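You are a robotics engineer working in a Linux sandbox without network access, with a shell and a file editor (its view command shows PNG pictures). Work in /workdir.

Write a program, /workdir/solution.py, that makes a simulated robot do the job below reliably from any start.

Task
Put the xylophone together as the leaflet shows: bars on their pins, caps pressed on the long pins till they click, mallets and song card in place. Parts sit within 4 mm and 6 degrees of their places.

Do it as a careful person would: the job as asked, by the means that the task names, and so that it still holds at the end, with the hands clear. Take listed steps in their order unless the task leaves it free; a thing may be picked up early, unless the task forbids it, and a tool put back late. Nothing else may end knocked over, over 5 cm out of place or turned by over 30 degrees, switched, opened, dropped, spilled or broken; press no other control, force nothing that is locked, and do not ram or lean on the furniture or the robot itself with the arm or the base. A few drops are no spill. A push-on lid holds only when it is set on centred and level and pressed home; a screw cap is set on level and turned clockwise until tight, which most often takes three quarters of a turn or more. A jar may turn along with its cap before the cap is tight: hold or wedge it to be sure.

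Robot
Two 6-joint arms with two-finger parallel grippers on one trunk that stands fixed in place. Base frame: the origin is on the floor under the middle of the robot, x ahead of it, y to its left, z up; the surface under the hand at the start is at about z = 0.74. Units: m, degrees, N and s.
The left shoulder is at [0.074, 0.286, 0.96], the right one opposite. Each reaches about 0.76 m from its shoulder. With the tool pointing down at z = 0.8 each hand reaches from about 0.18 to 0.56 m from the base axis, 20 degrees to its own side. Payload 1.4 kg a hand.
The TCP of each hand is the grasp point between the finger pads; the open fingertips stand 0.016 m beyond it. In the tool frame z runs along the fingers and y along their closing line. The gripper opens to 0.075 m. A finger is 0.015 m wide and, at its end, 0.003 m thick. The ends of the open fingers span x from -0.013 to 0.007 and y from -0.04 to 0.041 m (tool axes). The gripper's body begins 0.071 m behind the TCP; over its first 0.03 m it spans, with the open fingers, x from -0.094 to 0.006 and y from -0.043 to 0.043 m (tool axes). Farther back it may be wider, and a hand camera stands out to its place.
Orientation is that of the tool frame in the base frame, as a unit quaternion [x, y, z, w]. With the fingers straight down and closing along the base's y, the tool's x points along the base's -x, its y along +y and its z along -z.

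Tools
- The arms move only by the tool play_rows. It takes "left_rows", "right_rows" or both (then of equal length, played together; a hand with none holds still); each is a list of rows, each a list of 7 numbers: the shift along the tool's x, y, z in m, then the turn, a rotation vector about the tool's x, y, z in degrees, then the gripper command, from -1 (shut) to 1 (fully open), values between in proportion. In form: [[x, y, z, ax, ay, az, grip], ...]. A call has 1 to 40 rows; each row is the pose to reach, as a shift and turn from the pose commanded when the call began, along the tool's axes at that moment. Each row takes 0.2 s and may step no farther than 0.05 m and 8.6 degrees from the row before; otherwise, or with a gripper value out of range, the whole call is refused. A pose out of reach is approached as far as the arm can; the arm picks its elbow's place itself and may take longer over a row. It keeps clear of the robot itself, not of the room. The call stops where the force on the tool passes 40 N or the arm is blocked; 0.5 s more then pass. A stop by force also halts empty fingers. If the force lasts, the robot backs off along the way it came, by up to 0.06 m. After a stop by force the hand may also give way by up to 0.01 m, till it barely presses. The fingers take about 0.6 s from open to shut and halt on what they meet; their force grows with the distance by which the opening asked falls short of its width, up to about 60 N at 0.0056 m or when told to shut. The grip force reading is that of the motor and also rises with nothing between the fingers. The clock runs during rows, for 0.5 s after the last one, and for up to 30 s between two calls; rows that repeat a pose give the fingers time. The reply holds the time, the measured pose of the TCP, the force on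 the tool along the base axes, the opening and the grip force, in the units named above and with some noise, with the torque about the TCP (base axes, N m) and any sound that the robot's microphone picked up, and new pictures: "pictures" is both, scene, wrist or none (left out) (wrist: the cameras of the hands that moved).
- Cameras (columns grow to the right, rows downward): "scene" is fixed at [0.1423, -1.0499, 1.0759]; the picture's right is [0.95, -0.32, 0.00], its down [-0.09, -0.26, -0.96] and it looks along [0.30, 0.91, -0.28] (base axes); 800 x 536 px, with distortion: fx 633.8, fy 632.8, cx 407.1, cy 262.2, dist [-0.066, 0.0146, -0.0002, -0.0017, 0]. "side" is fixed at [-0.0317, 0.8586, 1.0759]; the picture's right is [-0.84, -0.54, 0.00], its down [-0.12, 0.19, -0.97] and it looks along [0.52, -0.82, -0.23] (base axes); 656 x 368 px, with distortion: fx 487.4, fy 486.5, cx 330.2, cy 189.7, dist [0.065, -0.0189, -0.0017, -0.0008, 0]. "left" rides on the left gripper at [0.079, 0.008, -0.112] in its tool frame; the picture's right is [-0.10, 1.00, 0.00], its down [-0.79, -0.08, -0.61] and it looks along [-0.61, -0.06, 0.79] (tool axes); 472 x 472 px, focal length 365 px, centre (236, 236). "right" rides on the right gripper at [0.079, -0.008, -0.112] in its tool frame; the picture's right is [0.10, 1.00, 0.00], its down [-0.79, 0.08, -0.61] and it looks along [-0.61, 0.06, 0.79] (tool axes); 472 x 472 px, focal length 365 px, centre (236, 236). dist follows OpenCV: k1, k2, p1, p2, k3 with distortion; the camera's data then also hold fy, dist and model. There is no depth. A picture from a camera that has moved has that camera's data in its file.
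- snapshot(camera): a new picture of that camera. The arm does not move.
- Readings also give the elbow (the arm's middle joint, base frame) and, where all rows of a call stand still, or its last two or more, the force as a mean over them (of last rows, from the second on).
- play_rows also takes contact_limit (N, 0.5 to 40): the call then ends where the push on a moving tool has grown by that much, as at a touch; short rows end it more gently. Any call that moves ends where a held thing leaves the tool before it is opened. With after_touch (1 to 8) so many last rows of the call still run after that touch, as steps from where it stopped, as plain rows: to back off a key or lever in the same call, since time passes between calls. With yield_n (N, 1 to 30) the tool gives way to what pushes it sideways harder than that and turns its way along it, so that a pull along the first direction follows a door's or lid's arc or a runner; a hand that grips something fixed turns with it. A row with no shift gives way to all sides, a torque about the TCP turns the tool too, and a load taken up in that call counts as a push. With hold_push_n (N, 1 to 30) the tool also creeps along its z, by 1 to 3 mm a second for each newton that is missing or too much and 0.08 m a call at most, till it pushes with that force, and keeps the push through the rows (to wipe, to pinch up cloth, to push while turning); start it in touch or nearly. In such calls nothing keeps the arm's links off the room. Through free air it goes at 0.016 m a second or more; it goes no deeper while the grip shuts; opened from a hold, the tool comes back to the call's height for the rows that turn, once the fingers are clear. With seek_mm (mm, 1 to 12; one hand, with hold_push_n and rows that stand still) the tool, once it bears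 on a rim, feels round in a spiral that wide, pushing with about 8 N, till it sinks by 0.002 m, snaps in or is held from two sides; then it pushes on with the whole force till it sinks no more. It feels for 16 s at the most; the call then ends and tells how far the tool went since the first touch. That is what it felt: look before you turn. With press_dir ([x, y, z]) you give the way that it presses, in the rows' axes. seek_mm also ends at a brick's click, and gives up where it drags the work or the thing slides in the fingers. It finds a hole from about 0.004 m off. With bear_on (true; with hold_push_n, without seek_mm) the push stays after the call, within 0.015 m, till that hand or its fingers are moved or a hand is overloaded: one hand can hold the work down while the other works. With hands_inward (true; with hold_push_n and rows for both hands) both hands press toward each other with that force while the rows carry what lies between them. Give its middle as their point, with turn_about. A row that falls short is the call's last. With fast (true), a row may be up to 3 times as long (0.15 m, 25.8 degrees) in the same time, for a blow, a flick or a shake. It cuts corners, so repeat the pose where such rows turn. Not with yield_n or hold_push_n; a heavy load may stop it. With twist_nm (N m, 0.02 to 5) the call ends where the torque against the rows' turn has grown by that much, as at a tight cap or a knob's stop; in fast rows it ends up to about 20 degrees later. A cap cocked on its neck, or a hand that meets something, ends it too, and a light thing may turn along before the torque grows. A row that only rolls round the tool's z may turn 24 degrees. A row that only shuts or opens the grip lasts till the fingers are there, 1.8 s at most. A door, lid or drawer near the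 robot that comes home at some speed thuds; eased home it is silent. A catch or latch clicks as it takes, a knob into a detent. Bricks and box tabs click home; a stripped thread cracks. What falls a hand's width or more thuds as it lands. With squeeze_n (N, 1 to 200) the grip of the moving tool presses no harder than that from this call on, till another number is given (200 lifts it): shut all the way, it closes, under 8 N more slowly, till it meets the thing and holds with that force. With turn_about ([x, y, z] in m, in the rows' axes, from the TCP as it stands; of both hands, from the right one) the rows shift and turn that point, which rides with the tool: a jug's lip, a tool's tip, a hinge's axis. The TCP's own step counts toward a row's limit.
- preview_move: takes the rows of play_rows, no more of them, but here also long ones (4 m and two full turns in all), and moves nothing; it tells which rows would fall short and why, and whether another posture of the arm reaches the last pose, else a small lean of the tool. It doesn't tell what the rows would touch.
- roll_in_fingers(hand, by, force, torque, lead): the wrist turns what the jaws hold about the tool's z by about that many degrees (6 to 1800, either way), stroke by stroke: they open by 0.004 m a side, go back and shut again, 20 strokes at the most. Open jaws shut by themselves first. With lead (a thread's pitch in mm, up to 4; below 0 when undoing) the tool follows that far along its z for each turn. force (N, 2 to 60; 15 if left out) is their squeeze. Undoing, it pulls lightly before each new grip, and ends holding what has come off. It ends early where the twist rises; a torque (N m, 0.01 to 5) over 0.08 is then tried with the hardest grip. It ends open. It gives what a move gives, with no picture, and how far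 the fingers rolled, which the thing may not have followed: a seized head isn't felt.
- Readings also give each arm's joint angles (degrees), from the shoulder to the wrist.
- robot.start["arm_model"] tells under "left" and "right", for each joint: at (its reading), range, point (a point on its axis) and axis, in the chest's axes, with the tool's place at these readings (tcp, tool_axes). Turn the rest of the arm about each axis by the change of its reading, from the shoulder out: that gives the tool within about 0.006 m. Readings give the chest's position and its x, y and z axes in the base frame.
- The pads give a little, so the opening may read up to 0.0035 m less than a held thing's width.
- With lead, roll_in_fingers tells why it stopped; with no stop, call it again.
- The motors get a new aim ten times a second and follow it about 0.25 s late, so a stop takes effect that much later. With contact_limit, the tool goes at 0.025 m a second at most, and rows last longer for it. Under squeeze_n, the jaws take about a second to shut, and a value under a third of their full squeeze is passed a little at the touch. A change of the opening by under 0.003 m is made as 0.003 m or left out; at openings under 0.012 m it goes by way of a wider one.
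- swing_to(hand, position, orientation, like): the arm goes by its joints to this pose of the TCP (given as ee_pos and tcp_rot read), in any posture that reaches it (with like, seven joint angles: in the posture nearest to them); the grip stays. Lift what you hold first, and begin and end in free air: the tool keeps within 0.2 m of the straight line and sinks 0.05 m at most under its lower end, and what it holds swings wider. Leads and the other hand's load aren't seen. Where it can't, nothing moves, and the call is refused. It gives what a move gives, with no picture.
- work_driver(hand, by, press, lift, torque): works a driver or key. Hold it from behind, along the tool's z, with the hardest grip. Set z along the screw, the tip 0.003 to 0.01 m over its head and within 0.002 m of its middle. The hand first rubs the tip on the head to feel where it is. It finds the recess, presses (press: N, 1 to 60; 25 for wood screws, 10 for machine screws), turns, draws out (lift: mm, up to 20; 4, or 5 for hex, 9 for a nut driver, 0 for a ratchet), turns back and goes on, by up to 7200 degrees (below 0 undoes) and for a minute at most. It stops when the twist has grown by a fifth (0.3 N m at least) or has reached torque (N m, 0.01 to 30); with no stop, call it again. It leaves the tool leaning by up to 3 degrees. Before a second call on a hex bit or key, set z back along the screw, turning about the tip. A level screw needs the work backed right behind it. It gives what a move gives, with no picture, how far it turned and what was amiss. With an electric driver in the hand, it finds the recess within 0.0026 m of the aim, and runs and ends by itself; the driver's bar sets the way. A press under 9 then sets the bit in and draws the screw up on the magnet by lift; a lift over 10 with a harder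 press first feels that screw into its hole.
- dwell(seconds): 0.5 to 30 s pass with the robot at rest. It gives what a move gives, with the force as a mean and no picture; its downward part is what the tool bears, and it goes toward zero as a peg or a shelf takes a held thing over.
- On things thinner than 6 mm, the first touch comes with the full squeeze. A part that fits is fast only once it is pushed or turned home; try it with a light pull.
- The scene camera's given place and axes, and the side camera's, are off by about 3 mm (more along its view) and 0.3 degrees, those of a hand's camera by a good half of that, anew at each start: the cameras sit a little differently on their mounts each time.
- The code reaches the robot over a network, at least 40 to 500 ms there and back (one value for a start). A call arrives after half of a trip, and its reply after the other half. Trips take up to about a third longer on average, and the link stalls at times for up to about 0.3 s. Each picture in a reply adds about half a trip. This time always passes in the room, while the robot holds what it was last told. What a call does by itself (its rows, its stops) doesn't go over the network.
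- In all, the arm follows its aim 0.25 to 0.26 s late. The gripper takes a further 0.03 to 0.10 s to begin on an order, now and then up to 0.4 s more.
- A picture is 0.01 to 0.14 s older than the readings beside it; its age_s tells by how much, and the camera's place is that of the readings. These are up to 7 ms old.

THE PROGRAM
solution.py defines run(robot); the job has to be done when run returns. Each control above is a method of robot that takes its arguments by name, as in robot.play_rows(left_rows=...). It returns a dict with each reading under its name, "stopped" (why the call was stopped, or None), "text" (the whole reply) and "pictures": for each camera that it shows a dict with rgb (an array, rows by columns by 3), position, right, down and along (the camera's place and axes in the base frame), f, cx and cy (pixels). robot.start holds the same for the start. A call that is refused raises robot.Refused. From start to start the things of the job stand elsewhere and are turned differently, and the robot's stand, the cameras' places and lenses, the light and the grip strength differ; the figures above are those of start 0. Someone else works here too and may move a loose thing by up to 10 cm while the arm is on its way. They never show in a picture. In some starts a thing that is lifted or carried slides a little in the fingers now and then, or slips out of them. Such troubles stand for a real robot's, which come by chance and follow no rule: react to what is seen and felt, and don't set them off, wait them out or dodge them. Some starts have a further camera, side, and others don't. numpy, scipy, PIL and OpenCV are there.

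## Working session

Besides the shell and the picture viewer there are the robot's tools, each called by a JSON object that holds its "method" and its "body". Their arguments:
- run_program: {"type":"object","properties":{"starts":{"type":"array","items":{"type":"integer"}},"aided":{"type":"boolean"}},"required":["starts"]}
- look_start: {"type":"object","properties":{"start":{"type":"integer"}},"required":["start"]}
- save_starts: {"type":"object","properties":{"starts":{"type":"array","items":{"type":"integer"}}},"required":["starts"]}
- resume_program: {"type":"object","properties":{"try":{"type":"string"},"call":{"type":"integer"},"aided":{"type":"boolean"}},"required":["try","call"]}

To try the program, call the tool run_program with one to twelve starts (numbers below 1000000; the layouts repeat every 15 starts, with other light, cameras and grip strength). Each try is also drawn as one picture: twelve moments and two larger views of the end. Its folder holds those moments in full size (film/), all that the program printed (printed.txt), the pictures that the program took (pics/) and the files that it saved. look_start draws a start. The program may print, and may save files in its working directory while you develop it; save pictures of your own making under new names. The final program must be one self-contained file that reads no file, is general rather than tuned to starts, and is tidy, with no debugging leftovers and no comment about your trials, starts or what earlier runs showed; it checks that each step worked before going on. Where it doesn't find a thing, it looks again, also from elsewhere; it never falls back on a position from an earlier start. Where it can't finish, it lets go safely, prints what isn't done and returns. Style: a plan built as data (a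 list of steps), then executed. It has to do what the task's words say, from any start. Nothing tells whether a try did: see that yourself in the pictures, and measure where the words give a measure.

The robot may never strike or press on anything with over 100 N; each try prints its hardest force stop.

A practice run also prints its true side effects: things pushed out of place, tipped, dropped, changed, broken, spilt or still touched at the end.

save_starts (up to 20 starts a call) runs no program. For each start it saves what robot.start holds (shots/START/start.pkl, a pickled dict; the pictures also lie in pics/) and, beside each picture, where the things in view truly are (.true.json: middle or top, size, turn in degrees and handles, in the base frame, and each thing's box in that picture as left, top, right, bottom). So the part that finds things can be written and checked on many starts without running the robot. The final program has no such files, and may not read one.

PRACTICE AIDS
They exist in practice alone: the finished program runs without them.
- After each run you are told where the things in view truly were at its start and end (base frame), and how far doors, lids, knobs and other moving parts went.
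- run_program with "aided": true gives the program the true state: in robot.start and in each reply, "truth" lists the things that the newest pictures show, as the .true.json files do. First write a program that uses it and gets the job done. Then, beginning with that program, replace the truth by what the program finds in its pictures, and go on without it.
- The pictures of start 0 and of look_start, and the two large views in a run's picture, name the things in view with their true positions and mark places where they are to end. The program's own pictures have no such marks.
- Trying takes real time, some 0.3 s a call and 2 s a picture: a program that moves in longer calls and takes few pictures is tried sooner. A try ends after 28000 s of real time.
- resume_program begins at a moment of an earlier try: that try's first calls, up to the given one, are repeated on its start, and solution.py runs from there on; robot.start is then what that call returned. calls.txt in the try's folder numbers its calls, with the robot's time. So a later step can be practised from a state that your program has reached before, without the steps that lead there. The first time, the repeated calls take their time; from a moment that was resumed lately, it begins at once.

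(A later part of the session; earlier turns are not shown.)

```bash
cd /workdir/dev; cat a_base.py b_things.py
```

```text
"""Puts the toy xylophone together: bars, caps, mallets and song card, in the leaflet's order."""
import re
from contextlib import suppress
from functools import lru_cache

import cv2
import numpy as np
from scipy.spatial.transform import Rotation as Rot

# ----------------------------------------------------------------------------- geometry

UP = np.array([0.0, 0.0, 1.0])
TABLE = 0.74


def rx(deg):
    c, s = np.cos(np.radians(deg)), np.sin(np.radians(deg))
    return np.array([[1, 0, 0], [0, c, -s], [0, s, c]])


def ry(deg):
    c, s = np.cos(np.radians(deg)), np.sin(np.radians(deg))
    return np.array([[c, 0, s], [0, 1, 0], [-s, 0, c]])


def rz(deg):
    c, s = np.cos(np.radians(deg)), np.sin(np.radians(deg))
    return np.array([[c, -s, 0], [s, c, 0], [0, 0, 1]])


def pose(R=np.eye(3), p=(0, 0, 0)):
    T = np.eye(4)
    T[:3, :3], T[:3, 3] = R, p
    return T


def flat(x, y, yaw=0.0, z=TABLE):
    return pose(rz(yaw), (x, y, z))


def inv(T):
    return pose(T[:3, :3].T, -T[:3, :3].T @ T[:3, 3])


def apply(T, P):
    return np.asarray(P, float) @ T[:3, :3].T + T[:3, 3]


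def shifted(T, d):
    return pose(T[:3, :3], T[:3, 3] + d)


def step6(x):
    """The pose for a shift (m) and a rotation vector (rad)."""
    return pose(cv2.Rodrigues(np.array(x[3:], float))[0], x[:3])


def rotvec(R):
    return Rot.from_matrix(R).as_rotvec()


def vector6(T):
    return np.r_[T[:3, 3], rotvec(T[:3, :3])]


def skew(v):
    return np.array([[0, -v[2], v[1]], [v[2], 0, -v[0]], [-v[1], v[0], 0]])


def adjoint(T):
    A = np.zeros((6, 6))
    A[:3, :3] = A[3:, 3:] = T[:3, :3]
    A[:3, 3:] = skew(T[:3, 3]) @ T[:3, :3]
    return A


def yaw_of(T):
    return np.degrees(np.arctan2(T[1, 0], T[0, 0]))


def levelled(T):
    return flat(*T[:2, 3], yaw_of(T))


def wrap(deg, period=360.0):
    return (deg + period / 2) % period - period / 2


def norm(v):
    return np.linalg.norm(v, axis=-1)


def unit(v):
    return v / (np.linalg.norm(v, axis=-1, keepdims=True) + 1e-12)


def tool_rot(heading, tilt, lean=0.0):
    """Fingers down, the camera behind them; tilt leans the fingers toward the heading."""
    return rz(heading) @ ry(-tilt) @ rx(lean) @ np.diag([-1.0, 1.0, -1.0])


# ----------------------------------------------------------------------------- the arms' kinematics

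SIDE = {"left": 1.0, "right": -1.0}
PAN_AXIS = {hand: np.array([0.06, 0.3 * s, 0.96]) for hand, s in SIDE.items()}
L_SHOULDER, L_UPPER, L_FORE, L_RISE, L_WRIST, L_HAND, L_OFF = 0.02, 0.264, 0.245, 0.06, 0.074, 0.1664, 0.044
LIMITS = np.array([[-148, 173], [-88, 118], [2, 175], [-88, 88], [2, 178], [-118, 118]], float)
STIFFNESS = np.array([80.0, 80.0, 80.0, 10.0, 10.0, 10.0])
TOOL_AXES = np.array([[0, 0, 1.0], [0, 1, 0], [-1, 0, 0]])
MOUNT = {"left": pose(Rot.from_quat([-0.2173, -0.2395, 0.701, 0.6357]).as_matrix(), (0.079, 0.0076, -0.1124)),
         "right": pose(Rot.from_quat([-0.2395, -0.2173, 0.6357, 0.701]).as_matrix(), (0.079, -0.0076, -0.1124))}


def chain(hand, q):
    """The tool's pose, and a point on each joint's axis with that axis."""
    s, p = SIDE[hand], PAN_AXIS[hand]
    R = rz(-s * q[0])
    points, axes = [p], [-s * UP]
    for link, angle in (((L_SHOULDER, 0, 0), q[1]), ((0, 0, L_UPPER), q[2] - 90), ((L_FORE, 0, L_RISE), q[3])):
        p = p + R @ link
        points.append(p)
        axes.append(R[:, 1])
        R = R @ ry(angle)
    p = p + L_WRIST * R[:, 0]
    axes.append(s * R[:, 2])
    R = R @ rz(s * (q[4] - 90))
    axes.append(-s * R[:, 0])
    R = R @ rx(-s * q[5])
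    return pose(R @ TOOL_AXES, p + R @ (L_HAND, 0, -L_OFF)), np.array(points + [p, p]), np.array(axes)


def forward(hand, q):
    return chain(hand, q)[0]


def inverse(hand, T):
    """Joint angles for a tool pose or a stack of them; NaN where it is out of reach."""
    s, R = SIDE[hand], T[..., :3, :3]
    w = T[..., :3, 3] - L_OFF * R[..., 0] - L_HAND * R[..., 2] - PAN_AXIS[hand]
    pan = np.arctan2(w[..., 1], w[..., 0])
    out = np.cos(pan)[..., None] * R[..., 0, :] + np.sin(pan)[..., None] * R[..., 1, :]
    across = np.cos(pan)[..., None] * R[..., 1, :] - np.sin(pan)[..., None] * R[..., 0, :]
    pitch = np.arctan2(-R[..., 2, 2], out[..., 2])
    yaw = np.arcsin(np.clip(across[..., 2], -1, 1))
    normal = np.sin(pitch)[..., None] * out + np.cos(pitch)[..., None] * R[..., 2, :]
    roll = np.arctan2(normal[..., 1], -normal[..., 0])
    r = np.hypot(w[..., 0], w[..., 1]) - L_SHOULDER - L_WRIST * np.cos(pitch)
    h = w[..., 2] + L_WRIST * np.sin(pitch)
    fore = np.hypot(L_FORE, L_RISE)
    c = (r * r + h * h - L_UPPER ** 2 - fore ** 2) / (2 * L_UPPER * fore)
    bend = np.arccos(np.where(np.abs(c) <= 1, c, np.nan))
    shoulder = np.arctan2(r, h) - np.arctan2(fore * np.sin(bend), L_UPPER + fore * np.cos(bend))
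    elbow = bend + np.arctan2(L_RISE, L_FORE)
    return np.degrees(np.stack([-s * pan, shoulder, elbow, pitch - shoulder - elbow + np.pi / 2,
                                s * yaw + np.pi / 2, -s * roll], -1))


def margin(q):
    """Degrees to the nearest joint limit."""
    return np.nan_to_num(np.minimum(q - LIMITS[:, 0], LIMITS[:, 1] - q).min(-1), nan=-999.0)


def jacobian(hand, q):
    T, points, axes = chain(hand, q)
    return np.r_[np.cross(axes, T[:3, 3] - points).T, axes.T]


def gravity_torque(hand, q):
    T, p, axes = chain(hand, q)
    masses = np.array([0, 1.5, 1.0, 0.45, 0.4, 0.7])
    centres = np.array([p[0], (p[1] + p[2]) / 2, (p[2] + p[3]) / 2, (p[3] + p[4]) / 2, p[4],
                        apply(T, (-0.035, 0, -0.1))])
    moments = np.cumsum((masses[:, None] * centres)[::-1], 0)[::-1] - np.cumsum(masses[::-1])[::-1, None] * p
    return -9.81 * (moments[:, 1] * axes[:, 0] - moments[:, 0] * axes[:, 1])


# ----------------------------------------------------------------------------- the things and their shapes

COLOURS = ["red", "orange", "yellow", "green", "teal", "blue", "purple", "pink"]
BAR_WIDTH, BAR_HEIGHT, HOLE_RADIUS = 0.024, 0.011, 0.0034
CAP_RADIUS, CAP_CROWN, CAP_SHOULDER, CAP_HEIGHT = 0.0075, 0.0052, 0.0108, 0.014
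BALL_RADIUS, HANDLE_RADIUS, HANDLE_END, MALLET_BALANCE = 0.0107, 0.006, -0.1433, -0.055
CARD_HALF = np.array([0.05, 0.002, 0.035])
BOARD_TOP, FELT_TOP, SHORT_PIN_TOP, LONG_PIN_TOP, CAP_SEAT = 0.0138, 0.0357, 0.049, 0.058, 0.049
BARS_V, CRADLES_U, CRADLES_V, CRADLE_FLOOR = 0.015, (-0.126, -0.03, 0.03, 0.126), -0.0937, 0.0238
SLOT, BALL_U = np.array([0.08, 0.1053, BOARD_TOP]), 0.1525


def bar_length(i):
    return 0.150 - 0.007 * i


def pin_place(i, long):
    """Where pin i stands on the frame. The frame's x runs from the red bar to the pink one."""
    return np.array([-0.14 + 0.04 * i, BARS_V + (0.28 if long else -0.28) * bar_length(i),
                     LONG_PIN_TOP if long else SHORT_PIN_TOP])


class Box:
    def __init__(self, centre, half, yaw=0.0):
        self.T, self.half = pose(rz(yaw), centre), np.array(half, float)
        self.corners = apply(self.T, self.half * [(x, y, z) for x in (-1, 1) for y in (-1, 1) for z in (-1, 1)])

    def distance(self, points):
        """Signed distance of points, which are given in the axes of the box's thing."""
        d = np.abs((points - self.T[:3, 3]) @ self.T[:3, :3]) - self.half
        return norm(np.maximum(d, 0)) + np.minimum(d.max(-1), 0)


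def box_edges(box, spacing=0.003):
    """Points on a box's edges, each with the edge's run and the normals of the two faces that meet there."""
    rows, R = [], box.T[:3, :3].T
    for a in range(3):
        n = int(2 * box.half[a] / spacing + 0.5)
        for t in (np.arange(n) * 2 + 1) / max(n, 1) - 1:
            rows += [(box.T[:3, 3] + t * box.half[a] * R[a] + b * box.half[a - 1] + c * box.half[a - 2], R[a], b, c)
                     for b in (-R[a - 1], R[a - 1]) for c in (-R[a - 2], R[a - 2])]
    return rows


def round_edges(profile, centre=(0, 0, 0), count=24, sides=()):
    """The same for an upright turned shape. The profile runs over its faces, as radius and height.

    sides are further points of the profile, on upright faces, that show where these turn away from the eye.
    """
    profile, rows = np.array([(r, 0, z) for r, z in profile]), []
    normals = np.cross((0, 1, 0), unit(np.diff(profile, axis=0)))
    for angle in np.arange(count) * 360 / count:
        R, before, after = rz(angle), rz(angle - 180 / count), rz(angle + 180 / count)
        rows += [(centre + R @ p, R[:, 1], R @ b, R @ c) for p, b, c in zip(profile[1:], normals, normals[1:])]
        rows += [(centre + R @ (r, 0, z), UP, before[:, 0], after[:, 0]) for r, z in sides]
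    return rows


class Outline:
    """Called with an eye, it gives the points that show as edges, their run and their outward way.

    With creases these include the edges between two faces that the eye sees.
    """

    def __init__(self, material, rows, creases=False):
        self.material, self.rows, self.creases = material, np.array(rows).transpose(1, 0, 2), creases

    def __call__(self, eye):
        point, run, b, c = self.rows
        low, high = np.sort([(unit(eye - point) * normal).sum(1) for normal in (b, c)], 0)
        on = (low < 0) & (high > 0) | self.creases & (low > 0.12)
        return point[on], run[on], (b + c)[on]


class BallOutline:
    def __init__(self, material, radius):
        self.material, self.radius = material, radius

    def __call__(self, eye):
        a = unit(np.cross(eye, (0.6, 0.8, 0.01)))
        b = np.cross(unit(eye), a)
        turn = np.linspace(0, 2 * np.pi, 24, endpoint=False)[:, None]
        out = np.cos(turn) * a + np.sin(turn) * b
        return self.radius * out, np.cross(unit(eye), out), out


class RodOutline:
    """Both sides and the far end of a rod along x."""

    def __init__(self, material, radius, start, end):
        self.material, self.radius, self.end = material, radius, end
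        self.axis = np.outer(np.linspace(start, end + 0.004, 28), (1, 0, 0))

    def __call__(self, eye):
        x = np.array([1.0, 0, 0])
        side = unit(np.cross(eye, x))
        rim = np.cross(x, side) * np.sign(eye[0] - self.end) * self.radius + self.end * x
        n = len(self.axis)
        return (np.r_[self.axis + self.radius * side, self.axis - self.radius * side,
                      rim + np.outer((-0.001, 0, 0.001), side)],
                np.array([x] * 2 * n + [side] * 3), np.array([side] * n + [-side] * n + [-x] * 3))


def ring(radius, z, n=24):
    turn = np.linspace(0, 2 * np.pi, n, endpoint=False)
    return np.c_[radius * np.cos(turn), radius * np.sin(turn), np.full(n, z)]


class Thing:
    """Something on the table, at the pose T, which boxes bound. seat is its pose on the frame once it is there.

    A camera finds it by its outlines, which go by colour, and from near by its details, which go by contrast.
    Where colour fails, its edges go by contrast alone. While it is lost, T is where it last was.
    """

    def __init__(self, name, kind, boxes, outlines=(), details=(), edges=(), index=0):
        self.name, self.kind, self.index, self.boxes = name, kind, index, boxes
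        self.outlines, self.details, self.edges = list(outlines), list(details), list(edges)
        self.T, self.seat, self.lost = None, None, True

    @property
    def loose(self):
        return self.kind in ("bar", "cap", "mallet") and self.seat is None

    def lose(self):
        self.lost, self.seat = True, None


def make_bar(i):
    box = Box((0, 0, BAR_HEIGHT / 2), (bar_length(i) / 2, BAR_WIDTH / 2, BAR_HEIGHT / 2))
    holes = [row for x in (-0.28, 0.28) for row in round_edges(
        [(0.01, BAR_HEIGHT), (HOLE_RADIUS, BAR_HEIGHT), (HOLE_RADIUS, 0)], (x * bar_length(i), 0, 0), 20)]
    return Thing(COLOURS[i] + " bar", "bar", [box], [Outline(COLOURS[i], box_edges(box))],
                 [Outline(None, holes, True)], [Outline(None, box_edges(box))], i)


def make_cap(i):
    box = Box((0, 0, CAP_HEIGHT / 2), (CAP_RADIUS, CAP_RADIUS, CAP_HEIGHT / 2))
    profile = [(0, 0), (CAP_RADIUS, 0), (CAP_RADIUS, CAP_SHOULDER), (CAP_CROWN, CAP_HEIGHT), (0, CAP_HEIGHT)]
    sides = [(CAP_RADIUS, z) for z in np.linspace(0.002, CAP_SHOULDER - 0.001, 4)]
    bright = round_edges([(0, CAP_SHOULDER - 0.001), (CAP_RADIUS, CAP_SHOULDER), (0, CAP_SHOULDER + 0.001)])
    return Thing(f"cap {i + 1}", "cap", [box], [Outline("white", bright)], (),
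                 [Outline(None, round_edges(profile, count=36, sides=sides)), Outline(None, round_edges(profile[1:], count=24), True)], i)


def make_mallet(i):
    boxes = [Box((0, 0, 0), [BALL_RADIUS] * 3),
             Box((HANDLE_END / 2, 0, 0), (-HANDLE_END / 2, HANDLE_RADIUS, HANDLE_RADIUS))]
    outlines, edges = ([BallOutline("red", BALL_RADIUS), RodOutline(handle, HANDLE_RADIUS, -0.022, HANDLE_END)]
                       for handle in ("wood", None))
    return Thing(f"mallet {i + 1}", "mallet", boxes, outlines, (), edges, i)


def make_card():
    box = Box((0, 0, CARD_HALF[2]), CARD_HALF)
    ends = [row for row in box_edges(box, 0.0008) if abs(row[1][1]) > 0.5]
    return Thing("song card", "card", [box], [Outline("white", box_edges(box))], [Outline(None, ends, True)],
                 [Outline(None, box_edges(box))])


def slot_boxes(x, y, z):
    return [Box((x, y + s * 0.0057, z + 0.0068), (0.035, 0.0032, 0.0068)) for s in (-1, 1)] + \
           [Box((x + s * 0.0554, y, z + 0.0046), (0.0028, 0.0087, 0.0046)) for s in (-1, 1)]


def make_frame():
    board = Box((0, 0, 0.0082), (0.175, 0.12, 0.0056))
    rails = [Box((0, BARS_V + s * 0.0353, 0.0247), (0.165, 0.007, 0.011), -s * 2.81) for s in (-1, 1)]
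    felts = [Box(rail.T[:3, 3] + 0.0103 * UP, (0.165, 0.007, 0.0007), yaw_of(rail.T)) for rail in rails]
    blocks = slot_boxes(*SLOT) + [Box((u, CRADLES_V + s * 0.0105, 0.0234), (0.005, 0.0035, 0.0096))
                                  for u in CRADLES_U for s in (-1, 1)]
    floors = [Box((u, CRADLES_V, 0.0185), (0.005, 0.007, 0.0048)) for u in CRADLES_U]
    tips = [pin_place(i, long) for i in range(8) for long in (False, True)]
    pins = [Box(tip * (1, 1, 0.5), (0.002, 0.002, tip[2] / 2)) for tip in tips]
    pin_edges = [row for tip in tips for row in round_edges([(0.0024, -0.0024), (0.0012, 0), (0, 0)], tip, 12,
                                                            [(0.0024, z) for z in np.linspace(-0.0025, -0.01, 6)])]
    outlines = [Outline("warm", box_edges(board, 0.006)), Outline("felt", [r for f in felts for r in box_edges(f, 0.004)])]
    details = [Outline(None, pin_edges), Outline(None, [row for box in blocks for row in box_edges(box, 0.004)], True)]
    return Thing("frame", "frame", [board, *rails, *blocks, *floors, *pins], outlines, details)


def make_stand():
    base = Box((0, 0, 0.003), (0.0675, 0.025, 0.003))
    return Thing("card stand", "fixture", [base] + slot_boxes(0, 0, 0.006), [Outline("warm", box_edges(base))])


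def make_rack():
    base = Box((0, 0, 0.003), (0.0575, 0.0425, 0.003))
    posts = [Box((x, 0, 0.013), (0.01, 0.04, 0.013)) for x in (-0.046, 0.046)]
    return Thing("mallet rack", "fixture", [base] + posts, [Outline("warm", box_edges(base))])


def make_leaflet():
    """It leans back from its foot, along its x."""
    return Thing("leaflet", "fixture", [Box((0.09 + 0.025 * k, 0, 0.045 * k + 0.0225), (0.1, 0.23, 0.0225)) for k in range(6)])


def seat_of(thing, place=None):
    """Where a thing belongs, in the frame's axes. place is the number of a cap's pin or a mallet's cradles."""
    place = thing.index if place is None else place
    if thing.kind == "bar":
        return flat(pin_place(place, True)[0], BARS_V, 90, FELT_TOP)
    if thing.kind == "cap":
        return flat(*pin_place(place, True)[:2], 0, CAP_SEAT)
    if thing.kind == "mallet":
        return flat(0, CRADLES_V, 180 * place, CRADLE_FLOOR + HANDLE_RADIUS) @ pose(p=(BALL_U, 0, 0))
    return pose(p=SLOT)
```

```bash
cd /workdir/dev; cat c_vision.py
```

```text
# ----------------------------------------------------------------------------- pictures

# Material: lowest and highest hue in degrees, and least saturation, with the table balanced to grey.
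MATERIALS = {"red": (-8, 9, 0.42), "orange": (15, 30, 0.67), "yellow": (41, 63, 0.53), "green": (86, 120, 0.28),
             "teal": (163, 187, 0.27), "blue": (202, 229, 0.3), "purple": (252, 294, 0.22), "pink": (-42, -8, 0.19),
             "felt": (-12, 12, 0.3), "wood": (28, 62, 0.2), "warm": (14, 64, 0.24)}
IN_GLARE = {"red": (-7, 7, 0.24), "orange": (10, 21, 0.28), "green": (82, 115, 0.2), "teal": (145, 185, 0.17)}
SCATTER = np.random.default_rng(0).standard_normal((1500, 6)) * (np.arange(1500) > 0)[:, None]


def ramp(x, low, high):
    return np.clip((x - low) / (high - low), 0, 1)


def hue_and_saturation(rgb):
    hsv = cv2.cvtColor(rgb, cv2.COLOR_RGB2HSV)
    return (hsv[..., 0] + 50) % 360 - 50, hsv[..., 1] * hsv[..., 2] / (hsv[..., 2] + 3)


def likeness(hue, saturation, material):
    return np.max([ramp(np.minimum(hue - low, high - hue), -2, 2) * ramp(saturation, least - 0.04, least + 0.04)
                   for low, high, least in (table[material] for table in (MATERIALS, IN_GLARE) if material in table)], 0)


def finger_hulls(opening):
    """Convex point sets, in the tool frame, that cover the fingers and the gripper's body."""
    hulls = []
    for s in (-1, 1):
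        tip, middle, top = ([(x, s * (opening / 2 + y), z) for x in (back, 0.006) for y in (0, thick)]
                            for back, thick, z in ((-0.006, 0.003, 0.016), (-0.029, 0.008, -0.008), (-0.08, 0.029, -0.06)))
        hulls += [tip + middle, middle + top]
    return hulls + [[(x, y, z) for x in (-0.094, 0.007) for y in (-0.05, 0.05) for z in (-0.062, -0.11)]]


class Look:
    """One picture of a hand camera, with the joint angles that it was taken at."""

    def __init__(self, arm, picture, opening):
        self.arm, self.raw = arm, np.asarray(picture["rgb"])
        self.f, self.centre = picture["f"], np.array([picture["cx"], picture["cy"]]) - 0.3
        self.size = np.array(self.raw.shape[1::-1])
        axes = Rot.from_matrix(np.array([picture[k] for k in ("right", "down", "along")]).T).as_matrix()
        self.q = inverse(arm.hand, pose(axes, picture["position"]) @ inv(MOUNT[arm.hand]))
        self.slack = arm.slack
        self.gripper = np.zeros(self.raw.shape[:2], np.uint8)
        for hull in finger_hulls(opening):
            self.paint(self.gripper, apply(inv(MOUNT[arm.hand]), hull))
        self.gripper[int(self.centre[1] + 0.42 * self.f):] = 1
        self.gripper = cv2.dilate(self.gripper, np.ones((13, 13), np.uint8))
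        self.camera = arm.camera(self.q, self.slack)

    @property
    def rgb(self):
        return self.raw * self.arm.balance

    def pixels(self, X):
        return X[..., :2] / np.maximum(X[..., 2:], 0.01) * self.f + self.centre

    def project(self, points):
        return self.pixels(apply(inv(self.camera), points))

    def on_plane(self, uv, z):
        rays = np.c_[(np.asarray(uv, float) - self.centre) / self.f, np.ones(len(uv))] @ self.camera[:3, :3].T
        return self.camera[:3, 3] + rays * (z - self.camera[2, 3]) / np.minimum(rays[:, 2:], -0.02)

    def paint(self, mask, X):
        if X[:, 2].max() > 0.02:
            cv2.fillConvexPoly(mask, cv2.convexHull(np.round(self.pixels(X)).astype(np.int32)), 1)

    def covered(self, things):
        """The pixels that the gripper or these things hide."""
        if not things:
            return self.gripper
        mask = np.zeros_like(self.gripper)
        for thing in things:
            for box in thing.boxes:
                self.paint(mask, apply(inv(self.camera) @ thing.T, box.corners))
        return cv2.dilate(mask, np.ones((7, 7), np.uint8)) | self.gripper

    def clear(self, uv, mask, border=4):
        ok = (uv.min(-1) > border) & ((self.size - uv).min(-1) > border + 1)
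        ok[ok] = mask[np.round(uv[ok][:, 1]).astype(int), np.round(uv[ok][:, 0]).astype(int)] == 0
        return ok

    def table_pixels(self):
        uv = np.stack(np.meshgrid(*[np.arange(8, n - 8, 8) for n in self.size]), -1).reshape(-1, 2)
        where, rgb = self.on_plane(uv, TABLE), self.raw[uv[:, 1], uv[:, 0]] + 1.0
        return rgb[self.clear(uv, self.gripper) & (np.abs(where[:, :2] - (0.44, 0.1)) < (0.24, 0.55)).all(1)
                   & (np.ptp(rgb, axis=1) < 0.25 * rgb.max(1))]

    def table_level(self):
        rgb = self.table_pixels()
        return np.median(rgb) if len(rgb) > 20 else 140.0

    def sample(self, uv):
        uv = uv.astype(np.float32)
        return cv2.remap(self.raw, uv[..., 0], uv[..., 1], cv2.INTER_LINEAR,
                         borderMode=cv2.BORDER_REPLICATE) * self.arm.balance


def find_edges(look, uv, normal, reach, material, mask):
    """How far along each normal the material ends, in pixels; NaN where it shows no clean edge."""
    steps = np.arange(-reach - 3, reach + 4)
    line = uv[:, None] + steps[:, None] * normal[:, None]
    along = normal[:, None, ::-1] * (1, -1)
    colour = (look.sample(line) + look.sample(line + along) + look.sample(line - along)) / 3
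    hue, saturation = hue_and_saturation(colour)
    if material == "white":
        level = np.log(colour.min(-1) + 10)
        score = np.minimum(4 * (level[:, 1:-5] - level[:, 5:-1]), 1) * (saturation[:, 1:-5] < 0.22)
        score += 0.5 * (level[:, 2:-4] - level[:, 4:-2]) * (score > 0)
    else:
        like = likeness(hue, saturation, material)
        score = (like[:, :-6] + like[:, 1:-5] + like[:, 2:-4] - like[:, 4:-2] - like[:, 5:-1] - like[:, 6:]) / 3
    free = look.clear(line, mask, 1)
    score = score * (free[:, :-6] & free[:, 6:])
    best = np.argmax(score - 0.25 * np.abs(steps[3:-3]) / reach, 1)
    rows = np.arange(len(uv))
    window = colour[rows[:, None], best[:, None] + np.arange(7)]
    inside, outside = window[:, :2].mean(1), window[:, -2:].mean(1)
    if material == "white":
        slope = np.maximum(-np.diff(window.min(-1), axis=1), 0) ** 2
        offset = slope @ np.arange(-2.5, 3) / (slope.sum(1) + 1e-6)
    else:
        apart = inside - unit(outside) * (inside * unit(outside)).sum(1, keepdims=True)
        share = (window * apart[:, None]).sum(-1) / ((apart * apart).sum(1)[:, None] + 1e-6)
        offset = np.clip(share[:, 1:-1], 0, 1).sum(1) - 2.5
    return np.where(score[rows, best] > 0.55, steps[3:-3][best] + offset, np.nan)


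def contrast(look, uv, normal):
    """How much the colour changes across these pixels."""
    a, b = (np.log(look.sample(uv + side * normal) + 15) for side in (-0.75, 0.75))
    return norm(a - b)


def find_contrast(look, uv, normal, reach):
    """How far along each normal the nearest strong edge of any kind lies; NaN where there is none."""
    steps = np.arange(-reach - 0.5, reach + 1, 0.5)
    strength = contrast(look, uv[:, None] + steps[:, None] * normal[:, None], normal[:, None])
    best = 1 + np.argmax((strength * (1 - 0.5 * (steps / reach) ** 2))[:, 1:-1], 1)
    before, peak, after = (strength[np.arange(len(uv)), best + k] for k in (-1, 0, 1))
    offset = steps[best] + 0.25 * (before - after) / (before - 2 * peak + after - 1e-9)
    return np.where((peak > 0.1) & (peak >= np.maximum(before, after)), offset, np.nan)


def hidden(points, eye, boxes):
    """Which points lie behind one of the boxes, given as pose and half size, as seen from the eye."""
    T, half = np.array([inv(T) for T, _ in boxes]), np.array([half for _, half in boxes])[:, None]
    start = np.einsum("bij,nj->bni", T[:, :3, :3], points) + T[:, None, :3, 3]
    way = (T[:, :3, :3] @ eye + T[:, :3, 3])[:, None] - start + 1e-12
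    first, last = np.sort([(-half - start) / way, (half - start) / way], 0)
    return (np.maximum(first.max(-1), 0) < np.minimum(last.min(-1), 1)).any(0)


class Fit:
    """A thing as one picture shows it: its pose in the camera, how sure that is, and how much of it was seen.

    surprise tells how far it lies from where it was looked for, in variances.
    """

    def __init__(self, look, thing, in_camera, information, seen, expected, surprise):
        self.look, self.thing, self.in_camera, self.information = look, thing, in_camera, information
        self.seen, self.share, self.surprise = seen, seen / expected, surprise
        self.T = look.camera @ in_camera


def project_outline(look, outline, Z):
    """The points of an outline that lie before the camera, their pixels and their outward normals there."""
    points, run, out = outline(inv(Z)[:3, 3])
    uv = look.pixels(apply(Z, points))
    normal = unit(look.pixels(apply(Z, points + 1e-4 * run)) - uv)[:, ::-1] * (1, -1)
    normal *= np.where(((look.pixels(apply(Z, points + 1e-4 * out)) - uv) * normal).sum(1, keepdims=True) < 0, -1, 1)
    depth = apply(Z, points)[:, 2]
    ok = (depth > 0.04) & (depth < (1.0 if outline.material else 0.26))
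    return points[ok], uv[ok], normal[ok]


def visible(look, thing, outline, Z, others, mask):
    """The same, without the points that are hidden."""
    points, uv, normal = project_outline(look, outline, Z)
    ok = look.clear(uv + 3 * normal, mask) & look.clear(uv - 3 * normal, mask)
    if outline.material is None:
        ok = look.clear(uv, look.gripper * (thing.kind != "cap"))
        boxes = [(box.T, box.half - 0.0006) for box in thing.boxes if thing.kind == "frame"]
        boxes += [(inv(look.camera @ Z) @ other.T @ box.T, box.half + 0.001) for other in others for box in other.boxes]
        if boxes and ok.any():
            ok[ok] = ~hidden(points[ok], inv(Z)[:3, 3], boxes)
    return points[ok], uv[ok], normal[ok]


def match_outline(look, thing, outline, Z, reach, others, mask):
    """Rows of a model point, the pixel where it is found or NaN, the normal, and whether that went by colour."""
    points, uv, normal = visible(look, thing, outline, Z, others, mask)
    if not len(points):
        return np.zeros((0, 8))
    offset = (find_edges(look, uv, normal, reach, outline.material, mask) if outline.material
              else find_contrast(look, uv, normal, reach))
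    return np.c_[points, uv + offset[:, None] * normal, normal, np.full(len(uv), outline.material is not None)]


def best_pose(look, points, normal, Z, covariance):
    """The pose, near Z as the covariance has it, at which these points meet most edges."""
    best = np.zeros(6)
    for scale in (1.3, 0.3) if len(points) else ():
        tried = best + scale * SCATTER
        moves = tried @ np.linalg.cholesky(covariance).T
        uv = look.pixels(apply(Z, points + moves[:, None, :3] + np.cross(moves[:, None, 3:], points)))
        k = np.argmax(5 * np.minimum(contrast(look, uv, normal[None]), 0.2).sum(1) - 0.5 * (tried ** 2).sum(1))
        best = tried[k]
    return Z @ step6(np.linalg.cholesky(covariance) @ best)


def fit_thing(look, thing, T, spread, reaches=(10, 5, 3), others=(), by_colour=True):
    """Moves the pose T until the thing's edges lie on the picture's. The others may hide parts of it.

    spread is the covariance of T, or its six standard deviations, in the thing's own axes.
    """
    prior = np.linalg.inv(spread if np.ndim(spread) == 2 else np.diag(np.square(spread)))
    mask = look.covered(others)
    Z = start = inv(look.camera) @ T
    swell, information, searched = 0.0, np.zeros((6, 6)), False
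    outlines = (thing.outlines if by_colour else thing.edges) + thing.details
    fine = [outline for outline in outlines if not outline.material]
    for reach in reaches:
        if reach <= 4 and fine and not searched:
            points, _, normal = map(np.concatenate, zip(*[visible(look, thing, o, Z, others, mask) for o in fine]))
            Z, searched = best_pose(look, points, normal, Z, np.linalg.inv(prior + 0.1 * information)), True
        expected = np.concatenate([np.zeros((0, 8))] + [match_outline(look, thing, o, Z, reach, others, mask)
                                                        for o in outlines if o.material or reach <= 4])
        matches = expected[np.isfinite(expected[:, 3])]
        if len(matches) < 8:
            continue
        points, target, normal, coloured = matches[:, :3], matches[:, 3:5], matches[:, 5:7], matches[:, 7]
        for scale in np.geomspace(max(reach / 2, 1.0), max(reach / 8, 0.7), 5):
            X = apply(Z, points)
            miss = ((look.pixels(X) - target) * normal).sum(1) + swell * coloured
            slope = np.c_[normal, -(normal * X[:, :2]).sum(1) / X[:, 2]] * look.f / X[:, 2:] @ Z[:3, :3]
            J = np.c_[slope, np.cross(points, slope), coloured]
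            weight = 1 / (1 + (miss / scale) ** 2) ** 2
            H = J.T @ (J * weight[:, None]) + np.diag([0] * 6 + [8.0])
            gradient = J.T @ (weight * miss) + np.r_[prior @ vector6(inv(start) @ Z), 8.0 * swell]
            move = -np.linalg.solve(H + np.pad(prior, (0, 1)), gradient)
            Z, swell = Z @ step6(move[:6]), swell + move[6]
        information = H[:6, :6] - np.outer(H[:6, 6], H[6, :6]) / H[6, 6]
    if len(matches) < 8:
        return None
    moved = vector6(inv(start) @ Z)
    fit = Fit(look, thing, Z, information, int((np.abs(miss) < 1.3).sum()), len(expected), moved @ prior @ moved)
    fit.debug = (points, target, normal, coloured, miss, swell)  # dev
    fit.by_colour, fit.fine = by_colour, (int((np.abs(miss[coloured == 0]) < 1.3).sum()), int((expected[:, 7] == 0).sum()))  # dev
    return fit


def recognise(look, thing, T, spread, others=()):
    """The better fit, by colour or by contrast, of a thing close to the camera; None if it isn't near T."""
    fits = [fit_thing(look, thing, T, spread, (14, 7, 3, 2), others, False)]
    if thing.kind != "cap":
        fits.append(fit_thing(look, thing, T, spread, (14, 7, 4, 3), others))
    return max((fit for fit in fits if fit and fit.share > 0.5), default=None,
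               key=lambda fit: fit.share - min(0.015 * fit.surprise, 0.15))


# ----------------------------------------------------------------------------- the table from above

CELL, GRID_ORIGIN, GRID_SHAPE = 0.003, np.array([0.15, -0.75]), (550, 250)
CELLS = GRID_ORIGIN + CELL * np.stack(np.meshgrid(np.arange(GRID_SHAPE[1]), np.arange(GRID_SHAPE[0])), -1)


def from_above(look, height):
    """A picture laid onto a level plane: the cells that it covers, their colours, and how well it sees each."""
    first = np.maximum(((look.camera[1::-1, 3] - GRID_ORIGIN[::-1] - 0.6) / CELL).astype(int), 0)
    region = np.s_[first[0]:first[0] + int(1.2 / CELL), first[1]:]
    C = inv(look.camera)
    X = CELLS[region].astype(np.float32) @ C[:3, :2].T.astype(np.float32) + np.float32(apply(C, UP * (TABLE + height)))
    uv, distance = look.pixels(X), norm(X)
    seen = look.clear(uv, look.gripper, 2) & (X[..., 2] > 0.03) & (distance < 0.65)
    return region, look.sample(uv), seen * (look.camera[2, 3] - TABLE - height) / distance ** 4


class TopView:
    """What several pictures show on a level plane."""

    def __init__(self, looks, height):
        rows, numbers = [], np.arange(np.prod(GRID_SHAPE)).reshape(GRID_SHAPE)
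        for look in looks:
            region, rgb, weight = from_above(look, height)
            seen = weight > 0
            rows.append([numbers[region][seen], weight[seen], rgb.min(-1)[seen] / look.table_level()]
                        + [part[seen] for part in hue_and_saturation(rgb)])
        self.cells, self.weight, self.white, self.hue, self.saturation = map(np.concatenate, zip(*rows))

    def average(self, like):
        """From -1 for no to 1 for yes, for each cell; 0 where no picture saw it."""
        total, weight = (np.bincount(self.cells, w, np.prod(GRID_SHAPE)) for w in (self.weight * (2 * like - 1), self.weight))
        return np.float32(total / (weight + 0.2)).reshape(GRID_SHAPE)

    def of(self, *materials):
        return self.average(np.max([ramp(self.white, 1.2, 1.4) if m == "white" else likeness(self.hue, self.saturation, m)
                                    for m in materials], 0))


def footprint(thing, grow=0.0, T=None):
    """The cells under a thing."""
    mask = np.zeros(GRID_SHAPE, np.uint8)
    for box in thing.boxes:
        corners = apply(thing.T if T is None else T, Box(box.T[:3, 3], box.half + grow, yaw_of(box.T)).corners)
        cv2.fillConvexPoly(mask, cv2.convexHull(np.round((corners[:, :2] - GRID_ORIGIN) / CELL).astype(np.int32)), 1)
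    return mask > 0


def search_shape(layers, angles, allowed=None, count=1):
    """Best level poses for a pattern. Each layer is an evidence map, a box in the pattern, a rim and a weight."""
    radius = int(max(norm(box.corners[:, :2]).max() + rim for _, box, rim, _ in layers) / CELL) + 1
    grid = CELL * np.stack(np.meshgrid(np.arange(-radius, radius + 1), np.arange(-radius, radius + 1), [0]), -1)[:, :, 0]
    best, best_angle = np.full(GRID_SHAPE, -9.0), np.zeros(GRID_SHAPE)
    for angle in angles:
        score = 0
        for layer, box, rim, weight in layers:
            local = (grid @ rz(angle) - box.T[:3, 3]) @ box.T[:3, :3]
            outside = (np.abs(local[..., :2]) - box.half[:2]).max(-1)
            inner, band = ramp(outside, CELL / 2, -CELL / 2), 1.0 * ((outside > CELL / 2) & (outside < rim))
            kernel = inner / inner.sum() - band / max(band.sum(), 1)
            score = score + weight / 2 * cv2.filter2D(layer, -1, kernel, borderType=cv2.BORDER_CONSTANT)
        best_angle[score > best] = angle
        best = np.maximum(best, score)
    if allowed is not None:
        best[~allowed] = -9
    found = []
    for _ in range(count):
        cell = np.unravel_index(best.argmax(), GRID_SHAPE)
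        found.append((best[cell], flat(*CELLS[cell], best_angle[cell])))
        best[norm(CELLS - CELLS[cell]) < 0.02] = -9
    return found


def cap_evidence(looks, height=0.012):
    """For each cell, how much brighter a white disc there is than most of what lies around it."""
    total, weights = np.zeros(GRID_SHAPE), np.full(GRID_SHAPE, 0.2)
    around = np.round(ring(0.014, 0, 8)[:, :2] / CELL).astype(int)
    for look in looks:
        region, rgb, weight = from_above(look, height)
        rgb = cv2.blur(rgb, (3, 3))
        white = rgb.min(-1)
        rim = np.sort([np.roll(white, tuple(d), (0, 1)) for d in around], 0)[-3]
        weight = weight * cv2.erode((weight > 0).astype(np.uint8), np.ones((5, 5), np.uint8))
        brighter = white / np.maximum(rim, 0.8 * look.table_level()) - 1
        total[region] += weight * np.clip(brighter, 0, 0.4) * (hue_and_saturation(rgb)[1] < 0.15)
        weights[region] += weight
    return total / weights


# ----------------------------------------------------------------------------- calibration

# What an arm's readings leave out: joint offsets, its foot's pose, its camera's pose, sag per N m, and backlash.
ERROR_MEAN = np.r_[np.zeros(8), -0.003, np.radians([0, -0.85, 0]), np.zeros(6),
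                   np.radians([0, 0.08, 0, 0.3, 0, 0]), np.radians([-0.09, -0.07, -0.02, -0.06, -0.19, -0.13])]
ERROR_SPREAD = np.r_[np.radians([0.5, 1, 1.5, 3, 2, 3]), 0.011, 0.004, 0.005, np.radians([0.3, 0.4, 0.1]),
                     [0.002] * 3, np.radians([0.2] * 3), np.radians([0.01, 0.08, 0.2, 0.6, 0.6, 0.5]),
                     np.radians([0.05] * 6)]
VIEW_NOISE = np.diag(np.r_[[0.0004] * 3, np.radians([0.1] * 3)] ** 2)
LEVEL_MOVES = np.eye(6)[:, [0, 1, 5]]


class ArmModel:
    """Tells where an arm's tool and camera truly are for given readings. slack is each joint's last way, -1 to 1."""

    def __init__(self, hand):
        self.hand, self.errors = hand, ERROR_MEAN.copy()
        self.slack, self.balance = np.zeros(6), np.ones(3, np.float32)

    def foot(self):
        return pose(p=PAN_AXIS[self.hand]) @ step6(self.errors[6:12]) @ pose(p=-PAN_AXIS[self.hand])

    def bend(self, q, slack):
        e = self.errors
        return np.degrees(e[:6] + e[18:24] * gravity_torque(self.hand, q) + e[24:] * slack)

    def tool(self, q, slack=0.0):
        return self.foot() @ forward(self.hand, q + self.bend(q, slack))

    def camera(self, q, slack=0.0):
        return self.tool(q, slack) @ self.mount()

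    def mount(self):
        return MOUNT[self.hand] @ step6(self.errors[12:18])

    def camera_slopes(self, q, slack):
        """How the camera moves with each of the errors, as twists in the base frame."""
        _, points, axes = chain(self.hand, q + self.bend(q, slack))
        joints = adjoint(self.foot()) @ np.r_[np.cross(points, axes).T, axes.T]
        return np.c_[joints, adjoint(pose(p=PAN_AXIS[self.hand])), adjoint(self.camera(q, slack)),
                     joints * gravity_torque(self.hand, q), joints * slack]

    def angles(self, T, slack=0.0):
        """The readings at which the tool truly has the pose T, as far as the joints allow; NaN if it is too far."""
        bent = q = inverse(self.hand, inv(self.foot()) @ T)
        for _ in range(2):
            q = bent - self.bend(q, slack)
        return np.clip(q, LIMITS[:, 0] + 1, LIMITS[:, 1] - 1)


def fit_weight(fit):
    """A fit's information once the unsteadiness of the arm is allowed for."""
    A = adjoint(inv(fit.in_camera))
    return np.linalg.solve(np.eye(6) + fit.information @ A @ VIEW_NOISE @ A.T, fit.information)


def calibrate(arms, fits):
    """Adjusts the arms' errors, and the poses of the things lying flat on the table, to agree with all fits."""
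    things = list({fit.thing.name: fit.thing for fit in fits}.values())
    n = len(ERROR_SPREAD)
    size = n * len(arms) + 3 * len(things)
    weights = [fit_weight(fit) for fit in fits]
    for scale in (3000.0, 1000.0, 300.0, 100.0, 30.0, 30.0):
        prior = np.r_[np.tile(ERROR_SPREAD ** -2, len(arms)), np.ones(3 * len(things))]
        H = np.diag(prior)
        gradient = prior * np.r_[np.concatenate([a.errors - ERROR_MEAN for a in arms]), np.zeros(3 * len(things))]
        views = {v: (v.arm.camera(v.q, v.slack), v.arm.camera_slopes(v.q, v.slack)) for v in {f.look for f in fits}}
        for fit, weight in zip(fits, weights):
            camera, slopes = views[fit.look]
            miss = vector6(inv(camera @ fit.in_camera) @ fit.thing.T)
            J = np.zeros((6, size))
            J[:, n * arms.index(fit.look.arm):][:, :n] = -adjoint(inv(fit.thing.T)) @ slopes
            J[:, n * len(arms) + 3 * things.index(fit.thing):][:, :3] = LEVEL_MOVES
            fit.miss = miss @ weight @ miss
            weight = weight / (1 + fit.miss / scale)
            H += J.T @ weight @ J
            gradient += J.T @ weight @ miss
        move = -np.linalg.solve(H, gradient)
        for k, arm in enumerate(arms):
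            arm.errors = arm.errors + move[n * k:][:n]
        for k, thing in enumerate(things):
            thing.T = thing.T @ step6(LEVEL_MOVES @ move[n * len(arms) + 3 * k:][:3])


def balance_colours(arm, looks):
    """Finds the gains that make the table grey in this arm's camera."""
    rgb = np.concatenate([look.table_pixels() for look in looks if look.arm is arm])
    arm.balance = np.float32(1 / np.median(rgb / rgb.mean(1, keepdims=True), 0))


def first_bar_fits(look, bars):
    """Fits of the bars that lie wholly in a picture, needing only a rough idea of where the camera is."""
    hue, saturation = hue_and_saturation(cv2.GaussianBlur(look.rgb, (0, 0), 1.0))
    edge = cv2.dilate(np.pad(look.gripper[3:-3, 3:-3], 3, constant_values=1), np.ones((3, 3), np.uint8)) > 0
    fits = []
    for bar in bars:
        blobs = (likeness(hue, saturation, COLOURS[bar.index]) > 0.5).astype(np.uint8)
        count, labels, stats, _ = cv2.connectedComponentsWithStats(blobs)
        for k in range(1, count):
            if stats[k, cv2.CC_STAT_AREA] < 400 or edge[labels == k].any():
                continue
            points = look.on_plane(np.argwhere(labels == k)[:, ::-1], TABLE + BAR_HEIGHT / 2)
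            (x, y), (a, b), angle = cv2.minAreaRect(points[:, :2].astype(np.float32))
            if 0.65 < max(a, b) / bar_length(bar.index) < 1.5 and min(a, b) < 0.06 and 0.1 < x < 0.95:
                T = flat(x, y, angle + 90 * (b > a))
                fit = fit_thing(look, bar, T, [0.04] * 3 + [0.08] * 3, (20, 10, 5, 3))
                if fit and fit.share > 0.75 and abs(fit.T[2, 3] - TABLE) < 0.05:
                    fits.append(fit)
    return fits
```

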